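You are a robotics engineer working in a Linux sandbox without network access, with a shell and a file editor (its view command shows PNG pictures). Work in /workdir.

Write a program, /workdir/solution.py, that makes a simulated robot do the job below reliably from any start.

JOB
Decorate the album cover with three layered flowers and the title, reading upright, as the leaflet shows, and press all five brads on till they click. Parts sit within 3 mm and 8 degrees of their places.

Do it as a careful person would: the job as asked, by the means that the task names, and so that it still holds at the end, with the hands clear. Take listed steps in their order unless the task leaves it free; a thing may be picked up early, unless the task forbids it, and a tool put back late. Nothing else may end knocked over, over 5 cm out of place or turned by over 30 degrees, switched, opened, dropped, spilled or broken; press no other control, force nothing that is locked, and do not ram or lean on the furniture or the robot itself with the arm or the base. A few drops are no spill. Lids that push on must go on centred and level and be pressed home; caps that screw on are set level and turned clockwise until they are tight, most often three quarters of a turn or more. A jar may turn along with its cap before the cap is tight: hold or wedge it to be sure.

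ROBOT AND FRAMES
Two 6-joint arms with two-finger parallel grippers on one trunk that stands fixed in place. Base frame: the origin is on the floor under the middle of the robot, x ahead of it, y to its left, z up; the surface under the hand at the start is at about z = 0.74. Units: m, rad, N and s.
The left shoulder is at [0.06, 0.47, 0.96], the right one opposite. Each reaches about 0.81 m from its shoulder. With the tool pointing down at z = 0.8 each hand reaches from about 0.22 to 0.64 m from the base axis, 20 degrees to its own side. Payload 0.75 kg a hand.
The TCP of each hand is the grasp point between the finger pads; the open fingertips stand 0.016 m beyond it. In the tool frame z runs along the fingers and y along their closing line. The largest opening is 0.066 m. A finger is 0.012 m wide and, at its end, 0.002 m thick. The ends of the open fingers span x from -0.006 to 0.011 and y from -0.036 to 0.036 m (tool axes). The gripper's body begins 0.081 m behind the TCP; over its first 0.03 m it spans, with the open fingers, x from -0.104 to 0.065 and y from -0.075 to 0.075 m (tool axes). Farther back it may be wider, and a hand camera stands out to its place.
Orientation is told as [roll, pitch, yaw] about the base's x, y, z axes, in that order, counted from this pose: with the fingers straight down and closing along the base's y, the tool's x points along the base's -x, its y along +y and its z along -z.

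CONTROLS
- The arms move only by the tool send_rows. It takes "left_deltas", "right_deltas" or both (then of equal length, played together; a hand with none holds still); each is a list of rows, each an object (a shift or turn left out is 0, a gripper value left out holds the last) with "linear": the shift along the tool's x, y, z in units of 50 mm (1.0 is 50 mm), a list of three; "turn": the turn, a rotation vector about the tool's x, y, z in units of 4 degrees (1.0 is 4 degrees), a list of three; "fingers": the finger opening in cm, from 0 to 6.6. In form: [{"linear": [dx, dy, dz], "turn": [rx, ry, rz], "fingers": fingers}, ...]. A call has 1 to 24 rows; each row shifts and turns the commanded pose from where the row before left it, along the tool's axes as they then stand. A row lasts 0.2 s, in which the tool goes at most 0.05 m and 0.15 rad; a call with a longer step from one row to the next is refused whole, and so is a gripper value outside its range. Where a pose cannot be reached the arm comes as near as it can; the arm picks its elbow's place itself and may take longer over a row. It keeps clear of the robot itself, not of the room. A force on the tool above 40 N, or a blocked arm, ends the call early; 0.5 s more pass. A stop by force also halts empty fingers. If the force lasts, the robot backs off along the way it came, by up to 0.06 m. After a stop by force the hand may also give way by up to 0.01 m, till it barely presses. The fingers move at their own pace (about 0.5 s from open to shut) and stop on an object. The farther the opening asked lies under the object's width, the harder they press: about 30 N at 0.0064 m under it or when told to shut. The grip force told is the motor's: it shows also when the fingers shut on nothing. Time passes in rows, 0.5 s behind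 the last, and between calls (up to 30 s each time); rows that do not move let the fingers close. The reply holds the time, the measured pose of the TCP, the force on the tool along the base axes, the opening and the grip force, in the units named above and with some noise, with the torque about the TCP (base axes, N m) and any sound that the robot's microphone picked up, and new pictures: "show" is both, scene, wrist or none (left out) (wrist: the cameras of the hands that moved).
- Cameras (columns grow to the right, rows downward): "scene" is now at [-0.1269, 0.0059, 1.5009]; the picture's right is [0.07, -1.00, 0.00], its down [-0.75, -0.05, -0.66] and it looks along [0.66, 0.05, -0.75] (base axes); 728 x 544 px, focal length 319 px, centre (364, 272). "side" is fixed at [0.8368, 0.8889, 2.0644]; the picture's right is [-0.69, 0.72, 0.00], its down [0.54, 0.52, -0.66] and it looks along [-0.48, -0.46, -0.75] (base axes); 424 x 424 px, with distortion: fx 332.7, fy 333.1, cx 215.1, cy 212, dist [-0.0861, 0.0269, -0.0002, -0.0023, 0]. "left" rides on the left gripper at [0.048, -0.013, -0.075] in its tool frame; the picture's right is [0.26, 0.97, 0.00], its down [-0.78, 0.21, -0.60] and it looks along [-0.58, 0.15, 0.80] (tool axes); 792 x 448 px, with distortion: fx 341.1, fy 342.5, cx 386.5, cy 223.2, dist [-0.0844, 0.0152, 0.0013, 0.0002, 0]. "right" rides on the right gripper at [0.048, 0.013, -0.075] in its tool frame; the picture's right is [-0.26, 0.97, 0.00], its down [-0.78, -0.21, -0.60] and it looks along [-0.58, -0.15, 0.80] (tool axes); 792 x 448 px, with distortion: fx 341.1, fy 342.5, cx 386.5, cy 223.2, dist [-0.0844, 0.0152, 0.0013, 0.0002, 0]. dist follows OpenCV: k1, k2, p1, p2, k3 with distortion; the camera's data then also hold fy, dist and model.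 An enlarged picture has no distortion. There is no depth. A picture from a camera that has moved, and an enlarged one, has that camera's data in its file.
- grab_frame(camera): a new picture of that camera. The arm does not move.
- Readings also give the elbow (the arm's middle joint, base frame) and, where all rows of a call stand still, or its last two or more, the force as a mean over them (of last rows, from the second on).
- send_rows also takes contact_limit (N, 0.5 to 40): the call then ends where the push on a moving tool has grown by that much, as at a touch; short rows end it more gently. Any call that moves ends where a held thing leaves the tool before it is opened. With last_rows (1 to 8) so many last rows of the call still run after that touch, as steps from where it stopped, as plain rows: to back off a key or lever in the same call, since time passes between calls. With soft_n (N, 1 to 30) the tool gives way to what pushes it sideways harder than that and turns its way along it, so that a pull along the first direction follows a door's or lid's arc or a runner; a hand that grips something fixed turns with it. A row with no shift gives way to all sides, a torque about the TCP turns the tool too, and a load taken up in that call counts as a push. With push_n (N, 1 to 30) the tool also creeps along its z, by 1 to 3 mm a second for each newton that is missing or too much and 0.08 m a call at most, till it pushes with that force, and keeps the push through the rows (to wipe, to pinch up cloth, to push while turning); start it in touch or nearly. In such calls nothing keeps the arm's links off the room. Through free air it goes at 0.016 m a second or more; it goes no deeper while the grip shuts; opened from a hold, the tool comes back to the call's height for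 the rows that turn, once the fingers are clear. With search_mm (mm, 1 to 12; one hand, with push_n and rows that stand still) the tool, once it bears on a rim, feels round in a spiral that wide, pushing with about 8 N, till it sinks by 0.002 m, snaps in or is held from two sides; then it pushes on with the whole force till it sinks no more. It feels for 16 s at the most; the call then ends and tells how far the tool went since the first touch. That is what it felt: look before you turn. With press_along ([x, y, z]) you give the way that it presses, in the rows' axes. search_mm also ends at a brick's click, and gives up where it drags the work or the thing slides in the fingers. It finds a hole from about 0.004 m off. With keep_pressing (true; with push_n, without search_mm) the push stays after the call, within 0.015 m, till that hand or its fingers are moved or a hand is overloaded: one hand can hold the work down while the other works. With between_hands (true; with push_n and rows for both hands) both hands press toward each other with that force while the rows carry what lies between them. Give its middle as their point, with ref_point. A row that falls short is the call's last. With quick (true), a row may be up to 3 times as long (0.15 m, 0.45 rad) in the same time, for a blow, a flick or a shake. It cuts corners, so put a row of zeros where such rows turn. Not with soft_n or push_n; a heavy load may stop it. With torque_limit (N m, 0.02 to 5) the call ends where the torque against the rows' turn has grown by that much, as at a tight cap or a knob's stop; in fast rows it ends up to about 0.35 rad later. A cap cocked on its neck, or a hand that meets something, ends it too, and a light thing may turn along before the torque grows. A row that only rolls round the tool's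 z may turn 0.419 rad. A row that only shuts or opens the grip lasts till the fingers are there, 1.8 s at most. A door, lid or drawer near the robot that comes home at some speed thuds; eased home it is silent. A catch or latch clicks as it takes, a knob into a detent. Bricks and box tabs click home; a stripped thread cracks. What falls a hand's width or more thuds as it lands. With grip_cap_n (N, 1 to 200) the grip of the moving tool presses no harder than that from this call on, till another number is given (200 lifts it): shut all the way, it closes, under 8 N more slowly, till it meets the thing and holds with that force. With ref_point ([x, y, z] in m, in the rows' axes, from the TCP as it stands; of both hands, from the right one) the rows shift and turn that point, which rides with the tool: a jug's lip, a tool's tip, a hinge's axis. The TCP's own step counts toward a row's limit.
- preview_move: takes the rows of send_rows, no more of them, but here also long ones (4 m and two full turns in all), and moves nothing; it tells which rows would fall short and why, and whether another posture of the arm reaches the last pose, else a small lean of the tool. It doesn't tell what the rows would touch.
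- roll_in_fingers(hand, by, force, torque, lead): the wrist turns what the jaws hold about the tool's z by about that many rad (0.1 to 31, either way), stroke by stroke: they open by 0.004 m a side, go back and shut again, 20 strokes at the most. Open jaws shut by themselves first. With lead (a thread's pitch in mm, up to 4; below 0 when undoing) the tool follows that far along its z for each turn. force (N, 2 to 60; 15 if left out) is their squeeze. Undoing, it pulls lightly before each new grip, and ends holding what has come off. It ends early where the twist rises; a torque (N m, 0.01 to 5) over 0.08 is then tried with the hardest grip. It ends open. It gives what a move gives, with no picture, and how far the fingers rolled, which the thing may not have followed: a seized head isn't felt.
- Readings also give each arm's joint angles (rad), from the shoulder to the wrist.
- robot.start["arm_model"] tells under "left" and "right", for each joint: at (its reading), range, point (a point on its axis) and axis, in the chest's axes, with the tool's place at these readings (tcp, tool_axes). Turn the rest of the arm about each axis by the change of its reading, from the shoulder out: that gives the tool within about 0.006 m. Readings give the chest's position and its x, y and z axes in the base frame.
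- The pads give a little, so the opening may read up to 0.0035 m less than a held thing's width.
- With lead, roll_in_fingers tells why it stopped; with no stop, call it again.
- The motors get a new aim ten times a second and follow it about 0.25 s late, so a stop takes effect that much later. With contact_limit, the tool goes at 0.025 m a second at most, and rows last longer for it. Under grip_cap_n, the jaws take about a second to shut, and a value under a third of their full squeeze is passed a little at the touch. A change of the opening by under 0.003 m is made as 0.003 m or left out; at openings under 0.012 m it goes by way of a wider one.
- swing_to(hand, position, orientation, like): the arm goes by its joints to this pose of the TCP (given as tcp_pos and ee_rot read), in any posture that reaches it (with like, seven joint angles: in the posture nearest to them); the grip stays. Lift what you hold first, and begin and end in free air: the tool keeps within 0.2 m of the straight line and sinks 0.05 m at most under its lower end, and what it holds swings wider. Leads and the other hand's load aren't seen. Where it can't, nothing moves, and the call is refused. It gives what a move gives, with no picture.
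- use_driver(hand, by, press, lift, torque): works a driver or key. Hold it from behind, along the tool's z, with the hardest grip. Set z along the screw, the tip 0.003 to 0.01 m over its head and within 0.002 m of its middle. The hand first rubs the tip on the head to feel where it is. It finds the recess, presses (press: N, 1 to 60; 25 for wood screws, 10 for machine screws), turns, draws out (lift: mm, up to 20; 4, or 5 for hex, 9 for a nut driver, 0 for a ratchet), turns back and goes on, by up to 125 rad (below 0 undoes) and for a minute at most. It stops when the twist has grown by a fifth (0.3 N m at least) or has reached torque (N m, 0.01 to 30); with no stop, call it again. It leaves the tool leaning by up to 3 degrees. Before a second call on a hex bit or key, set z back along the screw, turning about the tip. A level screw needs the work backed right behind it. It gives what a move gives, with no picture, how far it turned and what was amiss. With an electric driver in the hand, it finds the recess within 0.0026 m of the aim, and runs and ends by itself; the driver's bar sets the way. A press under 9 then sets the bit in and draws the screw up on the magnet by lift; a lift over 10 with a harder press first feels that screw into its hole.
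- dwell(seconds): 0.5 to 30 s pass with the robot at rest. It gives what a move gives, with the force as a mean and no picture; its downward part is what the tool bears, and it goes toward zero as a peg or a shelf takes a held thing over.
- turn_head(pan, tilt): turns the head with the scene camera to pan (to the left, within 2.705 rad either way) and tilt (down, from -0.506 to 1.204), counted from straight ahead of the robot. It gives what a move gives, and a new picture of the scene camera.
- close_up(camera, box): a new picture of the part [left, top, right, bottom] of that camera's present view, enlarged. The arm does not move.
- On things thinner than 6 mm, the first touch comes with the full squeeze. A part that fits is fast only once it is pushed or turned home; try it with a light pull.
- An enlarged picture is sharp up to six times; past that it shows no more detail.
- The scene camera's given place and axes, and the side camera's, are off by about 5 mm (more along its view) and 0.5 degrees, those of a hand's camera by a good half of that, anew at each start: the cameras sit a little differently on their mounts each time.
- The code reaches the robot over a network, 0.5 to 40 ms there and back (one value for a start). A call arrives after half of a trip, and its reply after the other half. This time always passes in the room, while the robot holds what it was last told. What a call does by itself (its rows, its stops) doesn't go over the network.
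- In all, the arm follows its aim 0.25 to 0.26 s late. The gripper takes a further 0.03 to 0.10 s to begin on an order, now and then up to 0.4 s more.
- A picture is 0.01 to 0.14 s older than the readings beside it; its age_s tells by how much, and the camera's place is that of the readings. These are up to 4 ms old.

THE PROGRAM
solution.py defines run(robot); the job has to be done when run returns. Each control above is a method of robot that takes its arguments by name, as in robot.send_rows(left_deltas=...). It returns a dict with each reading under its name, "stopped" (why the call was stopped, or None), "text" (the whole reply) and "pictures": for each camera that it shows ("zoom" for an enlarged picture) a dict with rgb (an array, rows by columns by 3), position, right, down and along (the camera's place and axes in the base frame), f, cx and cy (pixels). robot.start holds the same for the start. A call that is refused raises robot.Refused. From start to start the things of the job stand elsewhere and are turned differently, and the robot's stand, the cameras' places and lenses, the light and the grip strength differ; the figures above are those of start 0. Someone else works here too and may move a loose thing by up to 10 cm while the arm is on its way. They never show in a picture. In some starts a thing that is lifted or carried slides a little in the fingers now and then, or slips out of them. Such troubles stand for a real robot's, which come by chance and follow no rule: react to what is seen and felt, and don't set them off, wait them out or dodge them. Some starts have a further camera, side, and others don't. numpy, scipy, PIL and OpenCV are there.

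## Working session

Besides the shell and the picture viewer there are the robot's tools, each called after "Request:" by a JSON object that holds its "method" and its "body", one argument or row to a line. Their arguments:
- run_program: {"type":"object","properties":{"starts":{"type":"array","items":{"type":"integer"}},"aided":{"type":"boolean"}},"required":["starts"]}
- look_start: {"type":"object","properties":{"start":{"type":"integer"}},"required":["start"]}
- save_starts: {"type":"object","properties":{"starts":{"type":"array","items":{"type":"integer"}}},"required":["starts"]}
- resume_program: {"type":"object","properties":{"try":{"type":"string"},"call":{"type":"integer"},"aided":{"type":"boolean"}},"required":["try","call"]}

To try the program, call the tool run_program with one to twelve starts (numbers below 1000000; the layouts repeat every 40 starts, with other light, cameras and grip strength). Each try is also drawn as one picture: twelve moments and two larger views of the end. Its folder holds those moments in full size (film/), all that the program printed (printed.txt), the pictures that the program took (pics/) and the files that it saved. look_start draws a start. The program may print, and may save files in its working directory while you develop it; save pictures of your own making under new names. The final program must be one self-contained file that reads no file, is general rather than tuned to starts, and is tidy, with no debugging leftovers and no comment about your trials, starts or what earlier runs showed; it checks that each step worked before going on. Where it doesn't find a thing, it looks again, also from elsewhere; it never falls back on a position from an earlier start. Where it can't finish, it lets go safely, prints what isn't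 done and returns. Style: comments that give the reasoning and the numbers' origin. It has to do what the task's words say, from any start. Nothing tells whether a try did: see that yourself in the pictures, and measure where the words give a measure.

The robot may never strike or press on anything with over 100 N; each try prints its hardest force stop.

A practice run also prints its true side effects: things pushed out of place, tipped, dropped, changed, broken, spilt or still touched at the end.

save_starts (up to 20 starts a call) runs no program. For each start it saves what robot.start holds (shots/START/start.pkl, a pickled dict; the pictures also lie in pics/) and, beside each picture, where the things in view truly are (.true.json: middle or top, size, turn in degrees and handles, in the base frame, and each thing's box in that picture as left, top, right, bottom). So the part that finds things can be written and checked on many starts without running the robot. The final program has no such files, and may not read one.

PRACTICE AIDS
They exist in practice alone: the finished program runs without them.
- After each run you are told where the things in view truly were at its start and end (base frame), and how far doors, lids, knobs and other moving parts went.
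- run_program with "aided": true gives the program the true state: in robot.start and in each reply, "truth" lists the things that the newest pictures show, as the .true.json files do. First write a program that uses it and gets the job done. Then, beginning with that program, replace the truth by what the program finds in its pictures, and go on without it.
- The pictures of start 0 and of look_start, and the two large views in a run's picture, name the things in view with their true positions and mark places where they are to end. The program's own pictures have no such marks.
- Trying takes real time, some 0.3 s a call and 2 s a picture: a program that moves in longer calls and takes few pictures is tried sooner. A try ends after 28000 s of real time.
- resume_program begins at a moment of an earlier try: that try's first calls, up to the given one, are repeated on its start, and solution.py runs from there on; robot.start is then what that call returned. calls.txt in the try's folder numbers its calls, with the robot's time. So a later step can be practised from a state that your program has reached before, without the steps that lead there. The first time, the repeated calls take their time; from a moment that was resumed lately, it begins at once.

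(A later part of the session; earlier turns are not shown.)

```bash
cd /workdir; cat src/e_plan.py
```

```text
# ---------------------------------------------------------------------------------------------
# Choosing the hand and the grip
# ---------------------------------------------------------------------------------------------

HOVER = 48.0                            # the toe's height on the way: 20 over a finished flower
TILTS = np.r_[0:40:3, 40:53:2, -48]
# A brad taken at the first of these tilts and set down at the second has made a quarter turn.
OVERTURNING = list(TILTS).index(40), list(TILTS).index(-48)

DECK_EDGE, DECK_TOP = 180.0, 835.0      # the plate that bears the arms, in the base frame

Block = namedtuple("Block", "pose half_x half_y rounding top")
Move = namedtuple("Move", "cost arm take put station")         # without a station, nothing is gripped


def fixtures(board):
    """What stands in the hand's way at all times, as upright blocks."""
    blocks = [Block(shift(0, 0, 0), 2000, 2000, 0, -BOARD_THICKNESS),
              Block(shift(0, 0, 0), *BOARD_HALF, 0, 0),
              Block(shift(*COVER_MIDDLE, 0), COVER_HALF, COVER_HALF, 0, COVER_TOP),
              Block(inv(board), DECK_EDGE, 700, 0, DECK_TOP - board[Z, 3])]
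    blocks += [Block(shift(*TITLE_REST, 0) @ shift(0, y, 0), 22, 3, 0, TITLE_REST_TOP) for y in (-28, 28)]
    for stand in STANDS:
        blocks += [Block(shift(*stand, 0), 0, 0, 6, STAND_TOP), Block(shift(*stand, 0), 0, 0, 2, PIN_TOP)]
    for quarter in range(4):            # each corner of the cover lies in a bracket
        corner = shift(*COVER_MIDDLE, 0) @ turn(Z, quarter * np.pi / 2) @ shift(COVER_HALF, COVER_HALF, 0)
        blocks += [Block(corner @ shift(4, -11, 0), 4, 19, 0, 8), Block(corner @ shift(-11, 4, 0), 19, 4, 0, 8)]
    return blocks


def clearance(points, blocks):
    """How far the points along the last but one axis stay from all blocks; below 0 inside."""
    least = np.full(points.shape[:-2], 99.0)
    coordinates = np.ascontiguousarray(np.moveaxis(points, -1, 0))
    for block in blocks:
        x, y = (abs(np.tensordot(axis[:3], coordinates, 1) + axis[3]) - half
                for axis, half in zip(inv(block.pose), (block.half_x, block.half_y)))
        level = np.where((x > 0) & (y > 0), np.sqrt(x * x + y * y), np.maximum(x, y)) - block.rounding
        least = np.minimum(least, np.maximum(level, coordinates[Z] - block.top).min(-1))
    return least


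def hand_points(opening):
    """Points on the fingers, and on the gripper's rail, camera and bracket, in the toe's frame."""
    fingers = Fingers(opening)
    sections = [fingers.section(side, back) for side in (-1, 1) for back in (0, 4, 8, 12, 17, 23, 30, 38)]
    walls = [np.linspace(a, b, 4)[:3] for corners in sections for a, b in zip(corners, np.roll(corners, 1, 0))]
    body = [*itertools.product((-25, 25), (-75, 75), (-97, -127)),
            *itertools.product((-102, 67), range(-24, 25, 12), (-97, -112, -127))]
    return np.vstack(walls), np.array(body, float)


def shortfall(value, least, ample):
    """A cost that grows from 0 at `ample` to 1 at `least`, and forbids what is less."""
    return np.where(value < least, np.inf, np.maximum((ample - value) / (ample - least), 0) ** 2)


def strain(q):
    """The cost of a posture: near a joint's end, a straight elbow or a straight wrist, the hand
    cannot be steered finely."""
    room = np.minimum(q - Arm.LOWEST, Arm.HIGHEST - q)
    return (8 * shortfall(room[..., 1], 0, 0.3) + 12 * shortfall(room[..., 1], 0, 0.04)
            + 4 * shortfall(room[..., 2], 0.05, 0.5)
            + 4 * shortfall(np.minimum(q[..., 4], room[..., 4]), 0.2, 0.6)
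            + 4 * shortfall(room[..., 5], 0.06, 0.25) + 0.3 * q[..., 3] ** 2)


def crowding(toes, opening, pose, blocks):
    """The cost of the hand's nearness to other things, for these ways to get at a part."""
    fingers, body = (points @ np.swapaxes(toes[:, :3, :3], 1, 2) + toes[:, None, :3, 3]
                     for points in hand_points(opening))
    gaps = [(clearance(pose[None, :3, 3], [block]), block) for block in blocks]
    lowest = toes[:, Z, 3].min(initial=np.inf)
    by_fingers = clearance(fingers, [block for gap, block in gaps if gap < 75 and block.top > lowest - 0.5])
    by_body = clearance(body, [block for gap, block in gaps if gap < 180])
    # The leaflet stands behind the board and behind any stray brad, leaning back by 1 in 3.
    leaflet = max(BOARD_HALF[X] + 25, pose[X, 3] + 20) + (body[..., Z] + BOARD_THICKNESS) / 3
    return (12 * shortfall(by_fingers, -1, 6) + 6 * shortfall(by_fingers, -1, 1)
            + 6 * shortfall(by_body, 2, 15) + 6 * shortfall((leaflet - body[..., X]).min(-1), -5, 15))


def efforts(toes, opening, pose, arms, blocks):
    """For each arm, the cost of coming down to these toe poses, which run through all TILTS."""
    hovering = shift(0, 0, HOVER - pose[Z, 3]) @ toes
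    costs = np.array([np.maximum(strain(arm.joints_for(toes)), strain(arm.joints_for(hovering))) for arm in arms])
    reached = np.isfinite(costs).any(0)
    costs[:, reached] += crowding(toes[reached], opening, pose, blocks)
    return costs + ((abs(TILTS) - 28) / 20) ** 2


class Station:
    """A pose in which a part may rest, with the cost of each grip and tilt of the hand there."""

    def __init__(self, shape, pose, arms, blocks, final=False):
        self.pose, self.final = pose, final
        self.overturned = overturned(pose)
        self.round = shape.period == 0 and self.overturned != 1
        x, y, z = pose[:3, 3]
        square = pose if shape.period else shift(x, y, z) @ turn(Z, yaw_of(pose))
        headings = np.arange(0, 360, 90) if self.overturned == 1 else shape.grips
        # Only where it lies on a stand or on the rests can the fingers reach below a part.
        raised = z - ground(pose) > TITLE_REST_TOP and norm((x, y) - np.r_[STANDS, [TITLE_REST]], axis=1).min() < 15
        depth = shape.grip_depth if raised else min(shape.grip_depth, half_height(shape, pose) - 1.2)
        leans = attitude(0, TILTS)      # the part's middle is to lie 3 mm inside the fingers' low edge
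        leans[:, X, 3] = (depth * np.sin(np.radians(TILTS)) - 3) / np.cos(np.radians(TILTS))
        self.toes = square @ shift(0, 0, -depth) @ turn(Z, np.radians(headings[:, None])) @ leans
        self.joints = {arm: arm.joints_for(self.toes) for arm in arms}
        costs = efforts(self.toes, shape.width + 7, pose, arms, blocks) + shape.grip_costs
        self.costs = dict(zip(arms, costs))
        self.least_cost = costs.min()


def best_move(start, end, arms, from_here=False):
    """The cheapest way to carry a part between two stations in one grip; its cost may be infinite."""
    moves = []
    for arm in arms:
        take = start.costs[arm] + from_here * 0.3 * np.sqrt(norm(start.joints[arm] - arm.q, axis=-1))
        if start.overturned == end.overturned:
            tilts = (np.flatnonzero(TILTS >= 0),) * 2
            allowed = start.round | np.eye(len(start.toes), len(end.toes), dtype=bool)
        else:                           # the end that points away from the hand goes down
            tilts = [OVERTURNING[0]], [OVERTURNING[1]]
            allowed = np.outer(*[station.round | (np.arange(len(station.toes)) == 0) for station in (start, end)])
            allowed &= start.overturned == end.overturned + 1 and not end.final
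        roll = abs(start.joints[arm][:, None, tilts[0], 5] - end.joints[arm][None, :, tilts[1], 5])
        cost = 3 + take[:, None, tilts[0]] + end.costs[arm][None, :, tilts[1]] + 0.2 * roll
        cost[~allowed] = np.inf
        i, j, k = np.unravel_index(cost.argmin(), cost.shape)
        moves.append(Move(cost[i, j, k], arm, start.toes[i, tilts[0][k]], end.toes[j, tilts[1][k]], end))
    return min(moves, key=lambda move: move.cost)


def free_spots(shape, arms, blocks, margin=25):
    """Free, flat spots to set a part down: one that suits each hand, and one that suits them all."""
    spots = lattice((0, 0, 0), BOARD_HALF - 45, 10).reshape(-1, 3)
    spots[:, Z] = [ground(shift(*spot)) for spot in spots]
    room = np.minimum(clearance(spots[:, None], [block for block in blocks if block.top > COVER_TOP]),
                      abs(abs(spots[:, :2] - COVER_MIDDLE).max(1) - COVER_HALF) + 15)
    spots = spots[room >= min(shape.radius + margin, room.max())]
    distances = np.array([norm((apply(arm.board, spots) - arm.chain.shoulder)[:, :2], axis=1) for arm in arms])
    awkward = abs(distances - 450)
    return spots[np.unique([*awkward.argmin(1), awkward.max(0).argmin()])]


def relay_stations(part, arms, blocks):
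    """The ways in which the part may rest on its way."""
    stations = []
    spots = np.vstack([free_spots(part.shape, arms, blocks, margin) for margin in (25, 12)])
    for spot in np.unique(spots, axis=0):
        poses = [shift(*spot) @ shift(0, 0, part.shape.height / 2) @ turn(Z, yaw)
                 for yaw in (np.arange(12) * np.pi / 6 if part.shape.period else [0])]
        if overturned(part.pose):
            poses.append(poses[0] @ turn(Y, np.pi))
            poses += [shift(*spot) @ shift(0, 0, part.shape.radius) @ turn(Z, yaw) @ turn(Y, -np.pi / 2)
                      for yaw in np.arange(12) * np.pi / 6]
        stations += [Station(part.shape, pose, arms, blocks) for pose in poses]
    return stations


def last_station(part, arms, blocks):
    """The part in its place or, where no hand gets so low with ease, just threaded on its post."""
    low, high = (Station(part.shape, at_height(part.place, max(part.place[Z, 3], level)), arms, blocks, final=True)
                 for level in (0, part.tip - 2.5))
    return low if low.least_cost < high.least_cost + 8 else high


def best_touch(part, arms, blocks, offset=(0, 0, 0)):
    """The easiest way to rest the shut fingertips on top of a part, so far off its middle."""
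    top = part.pose[:3, 3] + offset + (0, 0, half_height(part.shape, part.pose))
    toes = shift(*top) @ attitude(np.arange(0, 360, 5)[:, None], TILTS)
    costs = efforts(toes, 0, part.pose, arms, blocks) + np.where(TILTS < 0, np.inf, 0)
    costs += [0.3 * np.sqrt(norm(arm.joints_for(toes) - arm.q, axis=-1)) for arm in arms]
    best = np.unravel_index(costs.argmin(), costs.shape)
    return Move(costs[best], arms[best[0]], toes[best[1:]], toes[best[1:]], None)


def best_slide(part, arms, blocks):
    """The first stroke that slides a part, under the fingertips, to where it is easier to take.

    The fingertips creep ahead on a brad and would tip it, so they start behind its middle and
    a stroke is short.
    """
    slides = []
    walls = [block for block in blocks if block.top > ground(part.pose) + 1]
    for way in ring(1, 0, 12):
        path = [shift(*distance * way) @ part.pose for distance in range(0, 101, 5)]
        room = clearance(np.array(path)[:, None, :3, 3], walls)
        level = np.array([ground(pose) == ground(part.pose) for pose in path])
        free = np.cumprod(level & (room > min(room[0], part.shape.radius) - 0.1))
        touch = best_touch(part, arms, blocks, -1.5 * way)
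        cost = min((Station(part.shape, path[5 * strokes], arms, blocks).least_cost + 1.5 * strokes
                    for strokes in (1, 2, 4) if free[5 * strokes]), default=np.inf)
        slides.append(touch._replace(cost=cost + touch.cost / 4, put=shift(*25 * way) @ touch.take))
    return min(slides, key=lambda move: move.cost)


def next_move(part, arms, blocks):
    """The first move of the cheapest way to the part's place. Mostly it is the only one; a part
    out of one hand's reach is relayed, a brad that lies overturned is stood up, and what lies
    too close to an edge is slid clear."""
    start, end = Station(part.shape, part.pose, arms, blocks), last_station(part, arms, blocks)
    lies_flat = part.pose[Z, 3] - half_height(part.shape, part.pose) < ground(part.pose) + 1
    if start.least_cost > 10 and lies_flat and not part.on_post():
        slide = best_slide(part, arms, blocks)
        if slide.cost < start.least_cost:
            return slide
    best, remaining = best_move(start, end, arms, True), {}
    if best.cost > start.least_cost + end.least_cost + 8 and not part.on_post():
        remaining = {station: best_move(station, end, arms).cost for station in relay_stations(part, arms, blocks)}
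    while remaining and min(remaining.values()) + 3 < best.cost:          # Dijkstra, from the goal back
        station = min(remaining, key=remaining.get)
        cost = remaining.pop(station)
        move = best_move(start, station, arms, True)
        best = min(best, move._replace(cost=move.cost + cost), key=lambda move: move.cost)
        for other in remaining:
            remaining[other] = min(remaining[other], best_move(other, station, arms).cost + cost)
    return best
```

```bash
cd /workdir; cat src/f_job.py
```

```text
# ---------------------------------------------------------------------------------------------
# The job
# ---------------------------------------------------------------------------------------------

# From the leaflet: about where each flower's post is, and its colours from the bottom up.
FLOWERS = [((90, 45), ("yellow", "orange", "white")),
           ((95, -55), ("red", "pink", "yellow")),
           ((-15, 58), ("white", "brown", "teal"))]
TITLE_POSTS = [(-10, -8), (-10, -82)]
FLOWER_TIP, TITLE_TIP = 22.0, 12.0
# The higher a layer lies on the post, the less room is left for the fingertips under it.
LAYERS = {"large": Rosette(26.0, 8, (25.24, 1.03, 0.25, -0.23), grip_depth=5.5),
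          "medium": Rosette(19.7, 7, (19.30, 0.79, 0, -0.14), grip_depth=5.0),
          "small": Rosette(14.1, 6, (13.80, 0.55, -0.13), grip_depth=4.5)}


# The middles of the head camera's enlarged pictures, each 210 by 260.
TILES = list(itertools.product((-70, 110), (230, 0, -230)))
# What the head camera cannot see is most likely right behind the board's far edge.
BLIND_SPOT = shift(BOARD_HALF[X], -200, 0)


def try_in_turn(step, *choices):
    """Try a step with one choice of arguments after the other, until it works."""
    for arguments in choices[:-1]:
        try:
            return step(*arguments)
        except Trouble as trouble:
            print(f"Looking again: {trouble}.")
    return step(*choices[-1])


class Job:
    def __init__(self, robot):
        self.robot = robot
        self.arms = [Arm(robot, hand) for hand in ("left", "right")]
        self.board = self.map = self.overview = None
        self.parts, self.posts = [], []

    # ----- Looking -----

    def zoom(self, points):
        """An enlarged picture of the head camera that holds these points."""
        pixels, size = self.overview.project(points), self.overview.size
        half = (np.ptp(pixels, axis=0) / size).max() * size / 2
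        middle = np.clip((pixels.min(0) + pixels.max(0)) / 2, half, size - half)
        box = np.r_[middle - half, middle + half].round().astype(int).tolist()
        return View(self.robot.close_up(camera="scene", box=box)["pictures"]["zoom"], self.overview.pose)

    def tiles(self):
        """The whole board and its rim, enlarged, with the arms out of the way."""
        for arm in self.arms:
            arm.park()
        return [self.zoom(np.array(list(itertools.product((x - 105, x + 105), (y - 130, y + 130), [0]))))
                for x, y in TILES]

    def map_board(self, pan, tilt):
        """Find the board, its marks, the posts and the parts, with the head turned like this."""
        for arm in self.arms:
            arm.park()
        picture = self.robot.turn_head(pan=pan, tilt=tilt)["pictures"]["scene"]
        rough = find_board(picture)
        if rough is None:
            raise Trouble("the album cover is not to be seen")
        self.overview = View(picture, inv(rough) @ told_pose(picture))
        views = self.tiles()
        self.map = BoardMap(views)
        self.overview.pose = views[0].pose
        seen = told_pose(picture) @ inv(self.overview.pose)
        self.board = shift(*seen[:2, 3], TABLE_HEIGHT + BOARD_THICKNESS) @ turn(Z, yaw_of(seen))
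        for arm in self.arms:
            arm.board = self.board
        self.list_parts(views)
        self.survey(views)

    def find_post(self, views, near, tip):
        foot = Part("post", Disc(5.65), "cream", shift(*near, COVER_TOP), tip)
        view = min(views, key=lambda view: view.off_centre(foot.place[:3, 3]))
        found = foot.sightings(view, near, 15, [COVER_TOP])
        if not found:
            raise Trouble("a post is not where the leaflet shows it")
        self.posts.append(Block(found[0][0], 0, 0, 2.5, tip))
        return found[0][0]

    def list_parts(self, views):
        """The parts in the leaflet's order: layer by layer, then the title, then the brads."""
        self.parts, self.posts = [], []
        posts = [self.find_post(views, near, FLOWER_TIP) for near, _ in FLOWERS]
        for layer, (size, shape) in enumerate(LAYERS.items()):
            for post, (_, colours) in zip(posts, FLOWERS):
                self.parts.append(Part(f"{size} {colours[layer]} rosette", shape, colours[layer],
                                       post @ shift(0, 0, (layer + 0.5) * shape.height), FLOWER_TIP))
        left, right = (self.find_post(views, near, TITLE_TIP) for near in TITLE_POSTS)
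        along = (left - right)[:3, 3]
        place = (left + right) / 2 @ turn(Z, np.arctan2(-along[X], along[Y])) @ shift(0, 0, Title.height / 2)
        self.parts.append(Part("title", Title(), "cream", place, TITLE_TIP))
        seats = ([(post @ shift(0, 0, len(LAYERS) * Rosette.height), FLOWER_TIP) for post in posts]
                 + [(post @ shift(0, 0, Title.height), TITLE_TIP) for post in (left, right)])
        brad = Brad()
        for number, (seat, tip) in enumerate(seats, 1):
            self.parts.append(Part(f"brad {number}", brad, "copper", seat @ shift(0, 0, Brad.height / 2), tip))

    def is_new(self, shape, pose):
        """Whether a find is a loose part, and neither a finished one nor an empty stand."""
        if isinstance(shape, Brad) and norm(pose[:2, 3] - STANDS, axis=1).min() < 9:
            return False
        return not any(part.done and part.shape is shape and apart(part.place, pose) < 10 for part in self.parts)

    def survey(self, views):
        """Find the parts that are still loose in the head camera's pictures."""
        for shape, kin in itertools.groupby([part for part in self.parts if not part.done], lambda part: part.shape):
            kin = list(kin)
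            finds = [find for part in (kin[:1] if isinstance(shape, Brad) else kin)
                     for view, middle in zip(views, TILES)
                     for find in part.sightings(view, middle, 140, [6], 8 if isinstance(shape, Brad) else 2)]
            taken = [part.place for part in self.parts if part.done and part.shape is shape]
            finds = [(pose, quality, view) for pose, quality, view in distinct(finds) if self.is_new(shape, pose)
                     and all(apart(view.slid(pose, place[Z, 3]), place) > 8 for place in taken)]
            # Parts of one shape share out the finds by colour, which keeps orange and brown apart.
            gaps = np.array([[part.off_colour(view, pose) - 0.02 * quality + 1e-4 * rank for pose, quality, view in finds]
                             for rank, part in enumerate(kin)])
            for part in kin:
                part.known = False
            for row, column in zip(*linear_sum_assignment(np.minimum(gaps, 0.09))):
                if gaps[row, column] < 0.09:
                    pose, _, view = finds[column]
                    kin[row].seen_at(view, pose)
        NOTE('survey', parts=[(p.name, p.pose if p.known else None, p.place) for p in self.parts], pics=[v.index for v in views], pose=views[0].pose, B=self.board)

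    def look(self, arm, **options):
        """A picture from the hand at rest, matched to the map; the arm learns from it where it is."""
        arm.send([arm.aim], show="wrist", **options)
        view = View(arm.reply["pictures"][arm.hand], arm.tool @ arm.mount)
        first = not arm.calibration.sightings
        Fingers(arm.width).hide(view, arm.pose)
        try:
            self.map.register([view], 45 if first else 11)
            before = arm.pose  # dev
            arm.sighted(view.pose)
            NOTE('look', hand=arm.hand, index=view.index, jump=(arm.pose - before)[:3, 3], cam=view.pose)
            arm.grey = view.grey
        except Trouble:
            NOTE('blind', hand=arm.hand, index=view.index)
            if first:
                raise
            view.pose, view.grey = arm.tool @ arm.mount, arm.grey   # off the map the readings must do
        return view

    def clear_way_for(self, arm):
        for other in self.arms:
            if other is not arm:
                other.park()

    def look_from_above(self, arm, spot, height):
        self.clear_way_for(arm)
        outward = arm.outward(spot)
        # For a far spot the hand leans more, which takes it farther and turns its camera outward.
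        tilt = np.interp(norm(outward), (650, 750), (30, 46))
        distance = min(norm(outward), 550 + 216 * np.sin(np.radians(tilt)))
        toe = spot - outward * (1 - distance / norm(outward))
        self.lift(arm)
        arm.travel(shift(*toe, height) @ attitude(arm.facing(spot), tilt), fingers=Arm.WIDEST)
        return self.look(arm)

    def nearest_arm(self, spot):
        return min(self.arms, key=lambda arm: norm(arm.outward(spot)))

    def calibrate(self, arm, x):
        """The first sightings, over the ferns, which unlike the grid don't repeat."""
        views = [self.look_from_above(arm, spot, height)
                 for spot, height in (((x, -50 * arm.chain.sign), 80), ((60 - x, 0), 55))]
        toe, quality = max((measure_toe(view, arm) for view in views), key=lambda fit: fit[1])
        NOTE('toe', hand=arm.hand, toe=toe, quality=quality)
        if quality < 0.5:
            raise Trouble(f"the {arm.hand} hand's fingertips are not seen")
        arm.toe = toe
        # The camera tells the fingertips' distance only roughly; a light touch on the board tells
        # it well. They touch about 1 mm before the corners that the pictures show.
        spot = free_spots(Brad(), [arm], self.blocks(None))[0] + (0, 0, 1)
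        touch = shift(*spot) @ attitude(arm.facing(spot[:2]), 30)
        arm.travel(at_height(touch, HOVER), fingers=Brad.width)
        self.set_down(arm, touch)
        view = self.look(arm)
        NOTE('touch', hand=arm.hand, miss=arm.pose[Z, 3] - spot[Z], force=arm.reply[arm.hand + '_force'])
        if abs(arm.pose[Z, 3] - spot[Z]) < 7:
            arm.toe = inv(arm.tool) @ view.slid(arm.pose, spot[Z])
        self.lift(arm)

    def locate(self, part, view, around, reach):
        """Look for the part near a pose, in a hand's picture. Tells whether it is there."""
        others = [other.pose for other in self.parts
                  if other is not part and other.shape is part.shape and other.known]
        levels = {around[Z, 3] - half_height(part.shape, around), ground(around), ground(shift(20, 0, 0) @ around)}
        finds = [find for find in part.sightings(view, around[:2, 3], reach, levels, 4)
                 if self.is_new(part.shape, find[0]) and all(apart(find[0], other) > 8 for other in others)]
        if not finds and around is part.pose:       # glare, or a ground of like colour, may hide its own
            pose, quality = part.examine(view, around, expected=True)
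            finds = [(pose, quality, view)] * int(quality > 0.55)
        part.known = False
        if finds:
            pose, quality = part.fit(view, finds[0][0])
            sized, better = part.fit(view, pose, rise=3)
            hangs = part.shape.period and better > quality and sized[Z, 3] > pose[Z, 3] + 2.5
            part.seen_at(view, sized if hangs else pose)
            NOTE('found', name=part.name, pic=view.index, cam=view.pose, pose=part.pose, quality=quality, lean=float(np.degrees(np.arccos(min(1, pose[Z, Z])))), free=(sized, better))
        else:  # dev
            NOTE('missing', name=part.name, pic=view.index, cam=view.pose, pose=around)
        return part.known

    def find(self, part):
        """Look for a lost part: where it last was, then with the head, then all over with the hands."""
        last = BLIND_SPOT if part.pose is None else part.pose
        if self.locate(part, self.look_from_above(self.nearest_arm(last[:2, 3]), last[:2, 3], HOVER), last, 35):
            return True
        views = self.tiles()
        self.map.register(views, 5)
        self.survey(views)
        spots = np.array(list(itertools.product((150, 10, -130), (-330, -200, -70, 70, 200, 330))))
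        for spot in sorted(spots, key=lambda spot: norm(spot - last[:2, 3])):
            if not part.known:
                view = self.look_from_above(self.nearest_arm(spot), spot, 80)
                any(self.locate(part, view, shift(x, y, part.shape.height / 2), 38)
                    for x, y, _ in lattice(view.pose[:3, 3], 70, 70).reshape(-1, 3))
        return part.known

    # ----- Handling -----

    def blocks(self, moved):
        return fixtures(self.board) + self.posts + [
            Block(shift(*part.pose[:3, 3]) @ turn(Z, yaw_of(part.pose)), *part.shape.footprint,
                  part.pose[Z, 3] + half_height(part.shape, part.pose))
            for part in self.parts if part is not moved and part.known]

    def choose_brad(self, part):
        """The brads are all alike: give this post the one that is easiest to bring there."""
        def cost(brad):
            start = Station(brad.shape, brad.pose, self.arms, self.blocks(brad))
            return best_move(start, end, self.arms).cost, start.least_cost

        end = last_station(part, self.arms, self.blocks(None))
        loose = [brad for brad in self.parts if brad.shape is part.shape and brad.known and not brad.done]
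        best = min(loose, key=cost, default=part)
        part.pose, part.known, best.pose, best.known = best.pose, best.known, part.pose, part.known

    def approach(self, part, plan):
        """Plan a move and bring the hand over the part. Gives that move, and the grip as the toe's
        pose in the part's frame."""
        for _ in range(4):
            planned = part.pose
            move = plan(part, self.arms, self.blocks(part))
            if np.isinf(move.cost):
                raise Trouble(f"no hand gets at the {part.name}")
            NOTE('move', name=part.name, cost=move.cost, hand=move.arm.hand, take=move.take, put=move.put)
            self.clear_way_for(move.arm)
            move.arm.travel(at_height(move.take, HOVER), fingers=part.shape.width + 16)
            if not self.locate(part, self.look(move.arm), planned, 35):
                break
            change = twist(inv(planned) @ part.pose)
            if norm(change[:3]) < 3 and norm(change[3:]) < 0.15:
                return move, inv(planned) @ move.take
        raise Trouble(f"the {part.name} is no longer where it was seen")

    def pick(self, arm, part, grip):
        """Take hold of the part under the hand."""
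        take = part.pose @ grip
        up = part.pose[:3, Z] if part.shape.period else np.eye(3)[Z]
        clear = part.pose[Z, 3] + half_height(part.shape, part.pose) + 10 - take[Z, 3]
        arm.line(shift(*clear * up) @ take, fingers=part.shape.width + 8)
        arm.settle(shift(*(clear - 3) * up) @ take, across=2, height=5)
        arm.line(shift(*2 * up) @ take, step=3)
        arm.settle(take, across=0.9, height=0.9, patience=4)
        before = arm.pose
        view = self.look(arm, fingers=0, grip_cap_n=part.shape.squeeze)
        pose, quality = part.fit(view, shift(0, 0, max(0, arm.pose[Z, 3] - before[Z, 3])) @ part.pose)
        NOTE('gripped', name=part.name, pic=view.index, cam=view.pose, pose=pose, quality=quality, free=part.fit(view, pose, rise=3), before=before, toe=arm.pose, take=take, width=arm.width)
        if not part.held_at(arm.width):
            raise Trouble(f"the fingers have missed the {part.name}")
        arm.load = inv(arm.pose) @ pose

    def lift(self, arm):
        if arm.pose[Z, 3] < HOVER - 10:
            arm.sink(-6)
            arm.line(at_height(arm.pose, HOVER))

    def measure_load(self, arm, part):
        """Find the part in the fingers anew: it may have slid."""
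        view = self.look(arm)
        expected = arm.carried
        rise = 0 if isinstance(part.shape, Brad) else 3
        pose, quality = part.fit(view, expected, rise=rise)
        if quality < 0.6:
            fits = [part.fit(view, rough @ turn(Z, angle), rise=rise) for angle in (0, -0.2, 0.2)
                    for rough in search(view, part.shape, part.colour, [expected, shift(0, 0, -rise) @ expected], 12, 1)]
            pose, quality = max([(pose, quality)] + fits, key=lambda fit: fit[1])
        NOTE('held', name=part.name, pic=view.index, cam=view.pose, pose=pose, quality=quality, free=part.fit(view, pose, rise=3), change=twist(inv(expected) @ pose)[[0, 1, 2, 5]] * (1, 1, 1, 57.3), width=arm.width, place=part.place)
        if quality < 0.4 or not part.held_at(arm.width):
            raise Trouble(f"the {part.name} does not sit in the fingers as it should")
        arm.load = inv(arm.pose) @ pose

    def thread(self, arm, part):
        """Lower the held part's hole over the post's tip."""
        half = part.shape.height / 2
        on_tip = part.tip + half
        self.measure_load(arm, part)
        arm.line(at_height(part.goal(arm.carried), on_tip + 8) @ inv(arm.load), step=6)
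        for _ in range(5):
            self.measure_load(arm, part)
            entry = at_height(part.goal(arm.carried), on_tip - 0.3) @ inv(arm.load)
            if not arm.reaches(entry):
                break
            # The title has to meet two posts at once, so it may hardly be turned.
            arm.settle(entry, across=0.55, height=2.2, angle=0.012 if isinstance(part.shape, Title) else 0.03,
                       point=apply(arm.load, (0, 0, -half)), above=4)
            above = arm.carried  # dev
            arm.sink(arm.carried[Z, 3] - on_tip + 5)
            if arm.carried[Z, 3] > on_tip - 2:
                arm.sink(6)
            NOTE('sunk', name=part.name, above=above, pose=arm.carried, place=part.place, tip=on_tip)
            self.measure_load(arm, part)
            if arm.carried[Z, 3] < on_tip - 1.5 and apart(arm.carried, part.place) < 1.8:
                return
            arm.sink(-6)
        raise Trouble(f"the {part.name} does not go onto its post")

    def lay_down(self, arm, part, level):
        """Lead a threaded part down toward this level, but keep the fingertips off the layer below."""
        goal = at_height(part.goal(arm.carried) @ inv(arm.load), level - part.shape.height / 2 + 2.5)
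        if goal[Z, 3] < arm.pose[Z, 3] - 1.5:
            arm.line(goal, step=2)

    def set_down(self, arm, goal):
        """Lower the hand until its load, or a fingertip, rests lightly on the board."""
        arm.line(shift(0, 0, 8) @ goal, step=8)
        for _ in range(6):
            height = arm.pose[Z, 3]
            arm.sink(6)
            if height - arm.pose[Z, 3] < 1.5 and arm.pose[Z, 3] < goal[Z, 3] + 8:
                return

    def let_go(self, arm):
        arm.load = None
        arm.follow([arm.q])             # ease off, or the hand would jump and spin the part
        arm.send([arm.aim], fingers=arm.width + 10)
        self.lift(arm)

    def touch(self, arm, toe):
        """Rest the shut fingertips on something."""
        arm.line(shift(0, 0, 7) @ toe, step=6, fingers=0)
        arm.settle(toe, across=0.8, height=2.2, angle=0.05, above=3.5)
        arm.sink(arm.pose[Z, 3] - toe[Z, 3] + 4)

    def slide(self, part, move, grip):
        """One stroke with a part under the fingertips, and a look at the result."""
        arm, stroke = move.arm, move.put @ inv(move.take)
        self.touch(arm, part.pose @ grip)
        arm.line(stroke @ part.pose @ grip, step=3, trim=arm.lead(5))
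        self.lift(arm)
        self.locate(part, self.look(arm, fingers=Arm.WIDEST), stroke @ part.pose, 35)

    def carry(self, part, move, grip):
        """Bring a part to its place or to a spot on the way there, and look at the result."""
        arm = move.arm
        target = frame((move.put @ inv(grip))[:3, :3], move.station.pose[:3, 3])
        self.pick(arm, part, grip)
        if part.on_post():
            # It only has to be turned. The hand aims low, for under a brad it would lift the cover.
            goal = shift(*arm.carried[:3, 3]) @ turn(Z, yaw_of(part.place)) @ inv(arm.load)
            arm.line(at_height(goal, move.take[Z, 3] - 2))
        else:
            self.lift(arm)
            arm.travel(at_height(target @ inv(arm.load), HOVER))
            if move.station.final:
                self.thread(arm, part)
                self.lay_down(arm, part, target[Z, 3])
            else:
                self.set_down(arm, target @ inv(arm.load))
        self.let_go(arm)
        part.pose = part.place if move.station.final else move.station.pose
        if move.put[Z, X] < 0:          # with the camera below, the hand sees too little
            view = self.look_from_above(arm, target[:2, 3], HOVER)
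        else:
            view = self.look(arm)
        self.locate(part, view, part.pose, 25)

    def press_home(self, part):
        """Push on the head of a brad with the shut fingertips, harder and harder, till it clicks.

        In a grip it would slide between the fingers first. Push fits take 6 to 24 N.
        """
        move, grip = self.approach(part, best_touch)
        if not part.on_post():
            return
        # A loose brad stands 2 mm higher than a fast one, and the push draws the toe back by 1 mm.
        arm, head = move.arm, shift(0, 0, 2) @ part.pose @ grip
        self.touch(arm, head @ shift(1, 0, 0))
        for force in (10, 14, 18, 22, 26):
            if not self.clicked():
                arm.press(force)
                NOTE('press', force=force, clicks=arm.clicks, read=arm.reply[arm.hand + '_force'], pose=arm.pose, place=part.place)
            if apart(arm.pose, head) > 3.3:
                break                   # so far off its middle, the brad only tips and jams
        self.lift(arm)
        if not self.clicked():
            raise Trouble(f"the {part.name} does not click")

    def clicked(self):
        """Whether a brad has clicked since the last one that was finished."""
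        return any(arm.clicks for arm in self.arms)

    def free_hands(self, part):
        """After a mishap: put what is still in the fingers on a free spot, and get clear."""
        for arm in self.arms:
            if arm.load is not None:
                part.pose = arm.carried
                threaded = apart(part.pose, part.place) < 3 and part.pose[Z, 3] < part.tip + part.shape.height / 2
                arm.send([arm.aim] * 8)         # time for empty fingers to shut
                if arm.width > 2 and not threaded:
                    self.lift(arm)
                    spot = free_spots(part.shape, [arm], self.blocks(part))[0]
                    toe = shift(*spot) @ attitude(arm.facing(spot[:2]), np.degrees(np.arcsin(arm.pose[Z, X])))
                    arm.travel(at_height(toe, HOVER))
                    part.pose = at_height(toe @ arm.load, spot[Z] + half_height(part.shape, part.pose))
                    self.set_down(arm, part.pose @ inv(arm.load))
                self.let_go(arm)
            elif arm.pose[Z, 3] < HOVER - 10:
                self.let_go(arm)

    def install(self, part):
        """Bring a part to its place; after each mishap it is looked for afresh."""
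        fastens = isinstance(part.shape, Brad)
        if fastens:
            self.choose_brad(part)
        for arm in self.arms:
            arm.clicks = 0
        for _ in range(14):
            try:
                self.free_hands(part)
                if not part.known and not self.find(part):
                    break
                if fastens and part.on_post():
                    self.press_home(part)
                elif not part.in_place():
                    move, grip = self.approach(part, next_move)
                    (self.carry if move.station else self.slide)(part, move, grip)
            except Trouble as trouble:
                print(f"Looking again: {trouble}.")
                NOTE('trouble', text=str(trouble))
                part.known = False
            part.done = self.clicked() if fastens else part.in_place()
            if part.done:
                break
        self.free_hands(part)
        if not part.done:
            raise Trouble(f"the {part.name} could not be put in its place")
        part.pose, part.known = part.place, True

    def inspect(self):
        """A jolt of the cover can turn a rosette, even under its brad. Gives those that are askew."""
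        for post in self.posts[:len(FLOWERS)]:
            spot = post.pose[:2, 3]
            view = self.look_from_above(self.nearest_arm(spot), spot, HOVER)
            for part in self.parts:
                if isinstance(part.shape, Rosette) and apart(part.place, post.pose) < 1:
                    pose, quality = part.examine(view, part.place, expected=True)
                    NOTE('inspected', name=part.name, pic=view.index, cam=view.pose, pose=pose, quality=quality)
                    if quality > 0.4:
                        part.seen_at(view, part.place @ turn(Z, yaw_of(pose)))
                        part.done = part.in_place()
        return [part for part in self.parts if not part.done]

    def work(self):
        try_in_turn(self.map_board, (0, 0.9), (0.3, 0.85), (-0.3, 0.85), (0, 0.7))
        for arm in reversed(self.arms):
            try_in_turn(self.calibrate, (arm, -10), (arm, 20), (arm, 50))
        unfinished = self.parts
        for _ in range(4):
            for part in unfinished:
                self.install(part)
            unfinished = try_in_turn(self.inspect, (), ())
            if not unfinished:
                return
        raise Trouble("a rosette does not stay straight")


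def run(robot):
    job = Job(robot)
    try:
        job.work()
    except Trouble as trouble:
        print(f"Stopped: {trouble}.")
        print("Not done:", ", ".join(part.name for part in job.parts if not part.done) or "everything")
    for arm in job.arms:
        try:
            arm.park()
        except Trouble as trouble:
            print(f"Not parked: {trouble}.")
    job.tiles()  # dev
```

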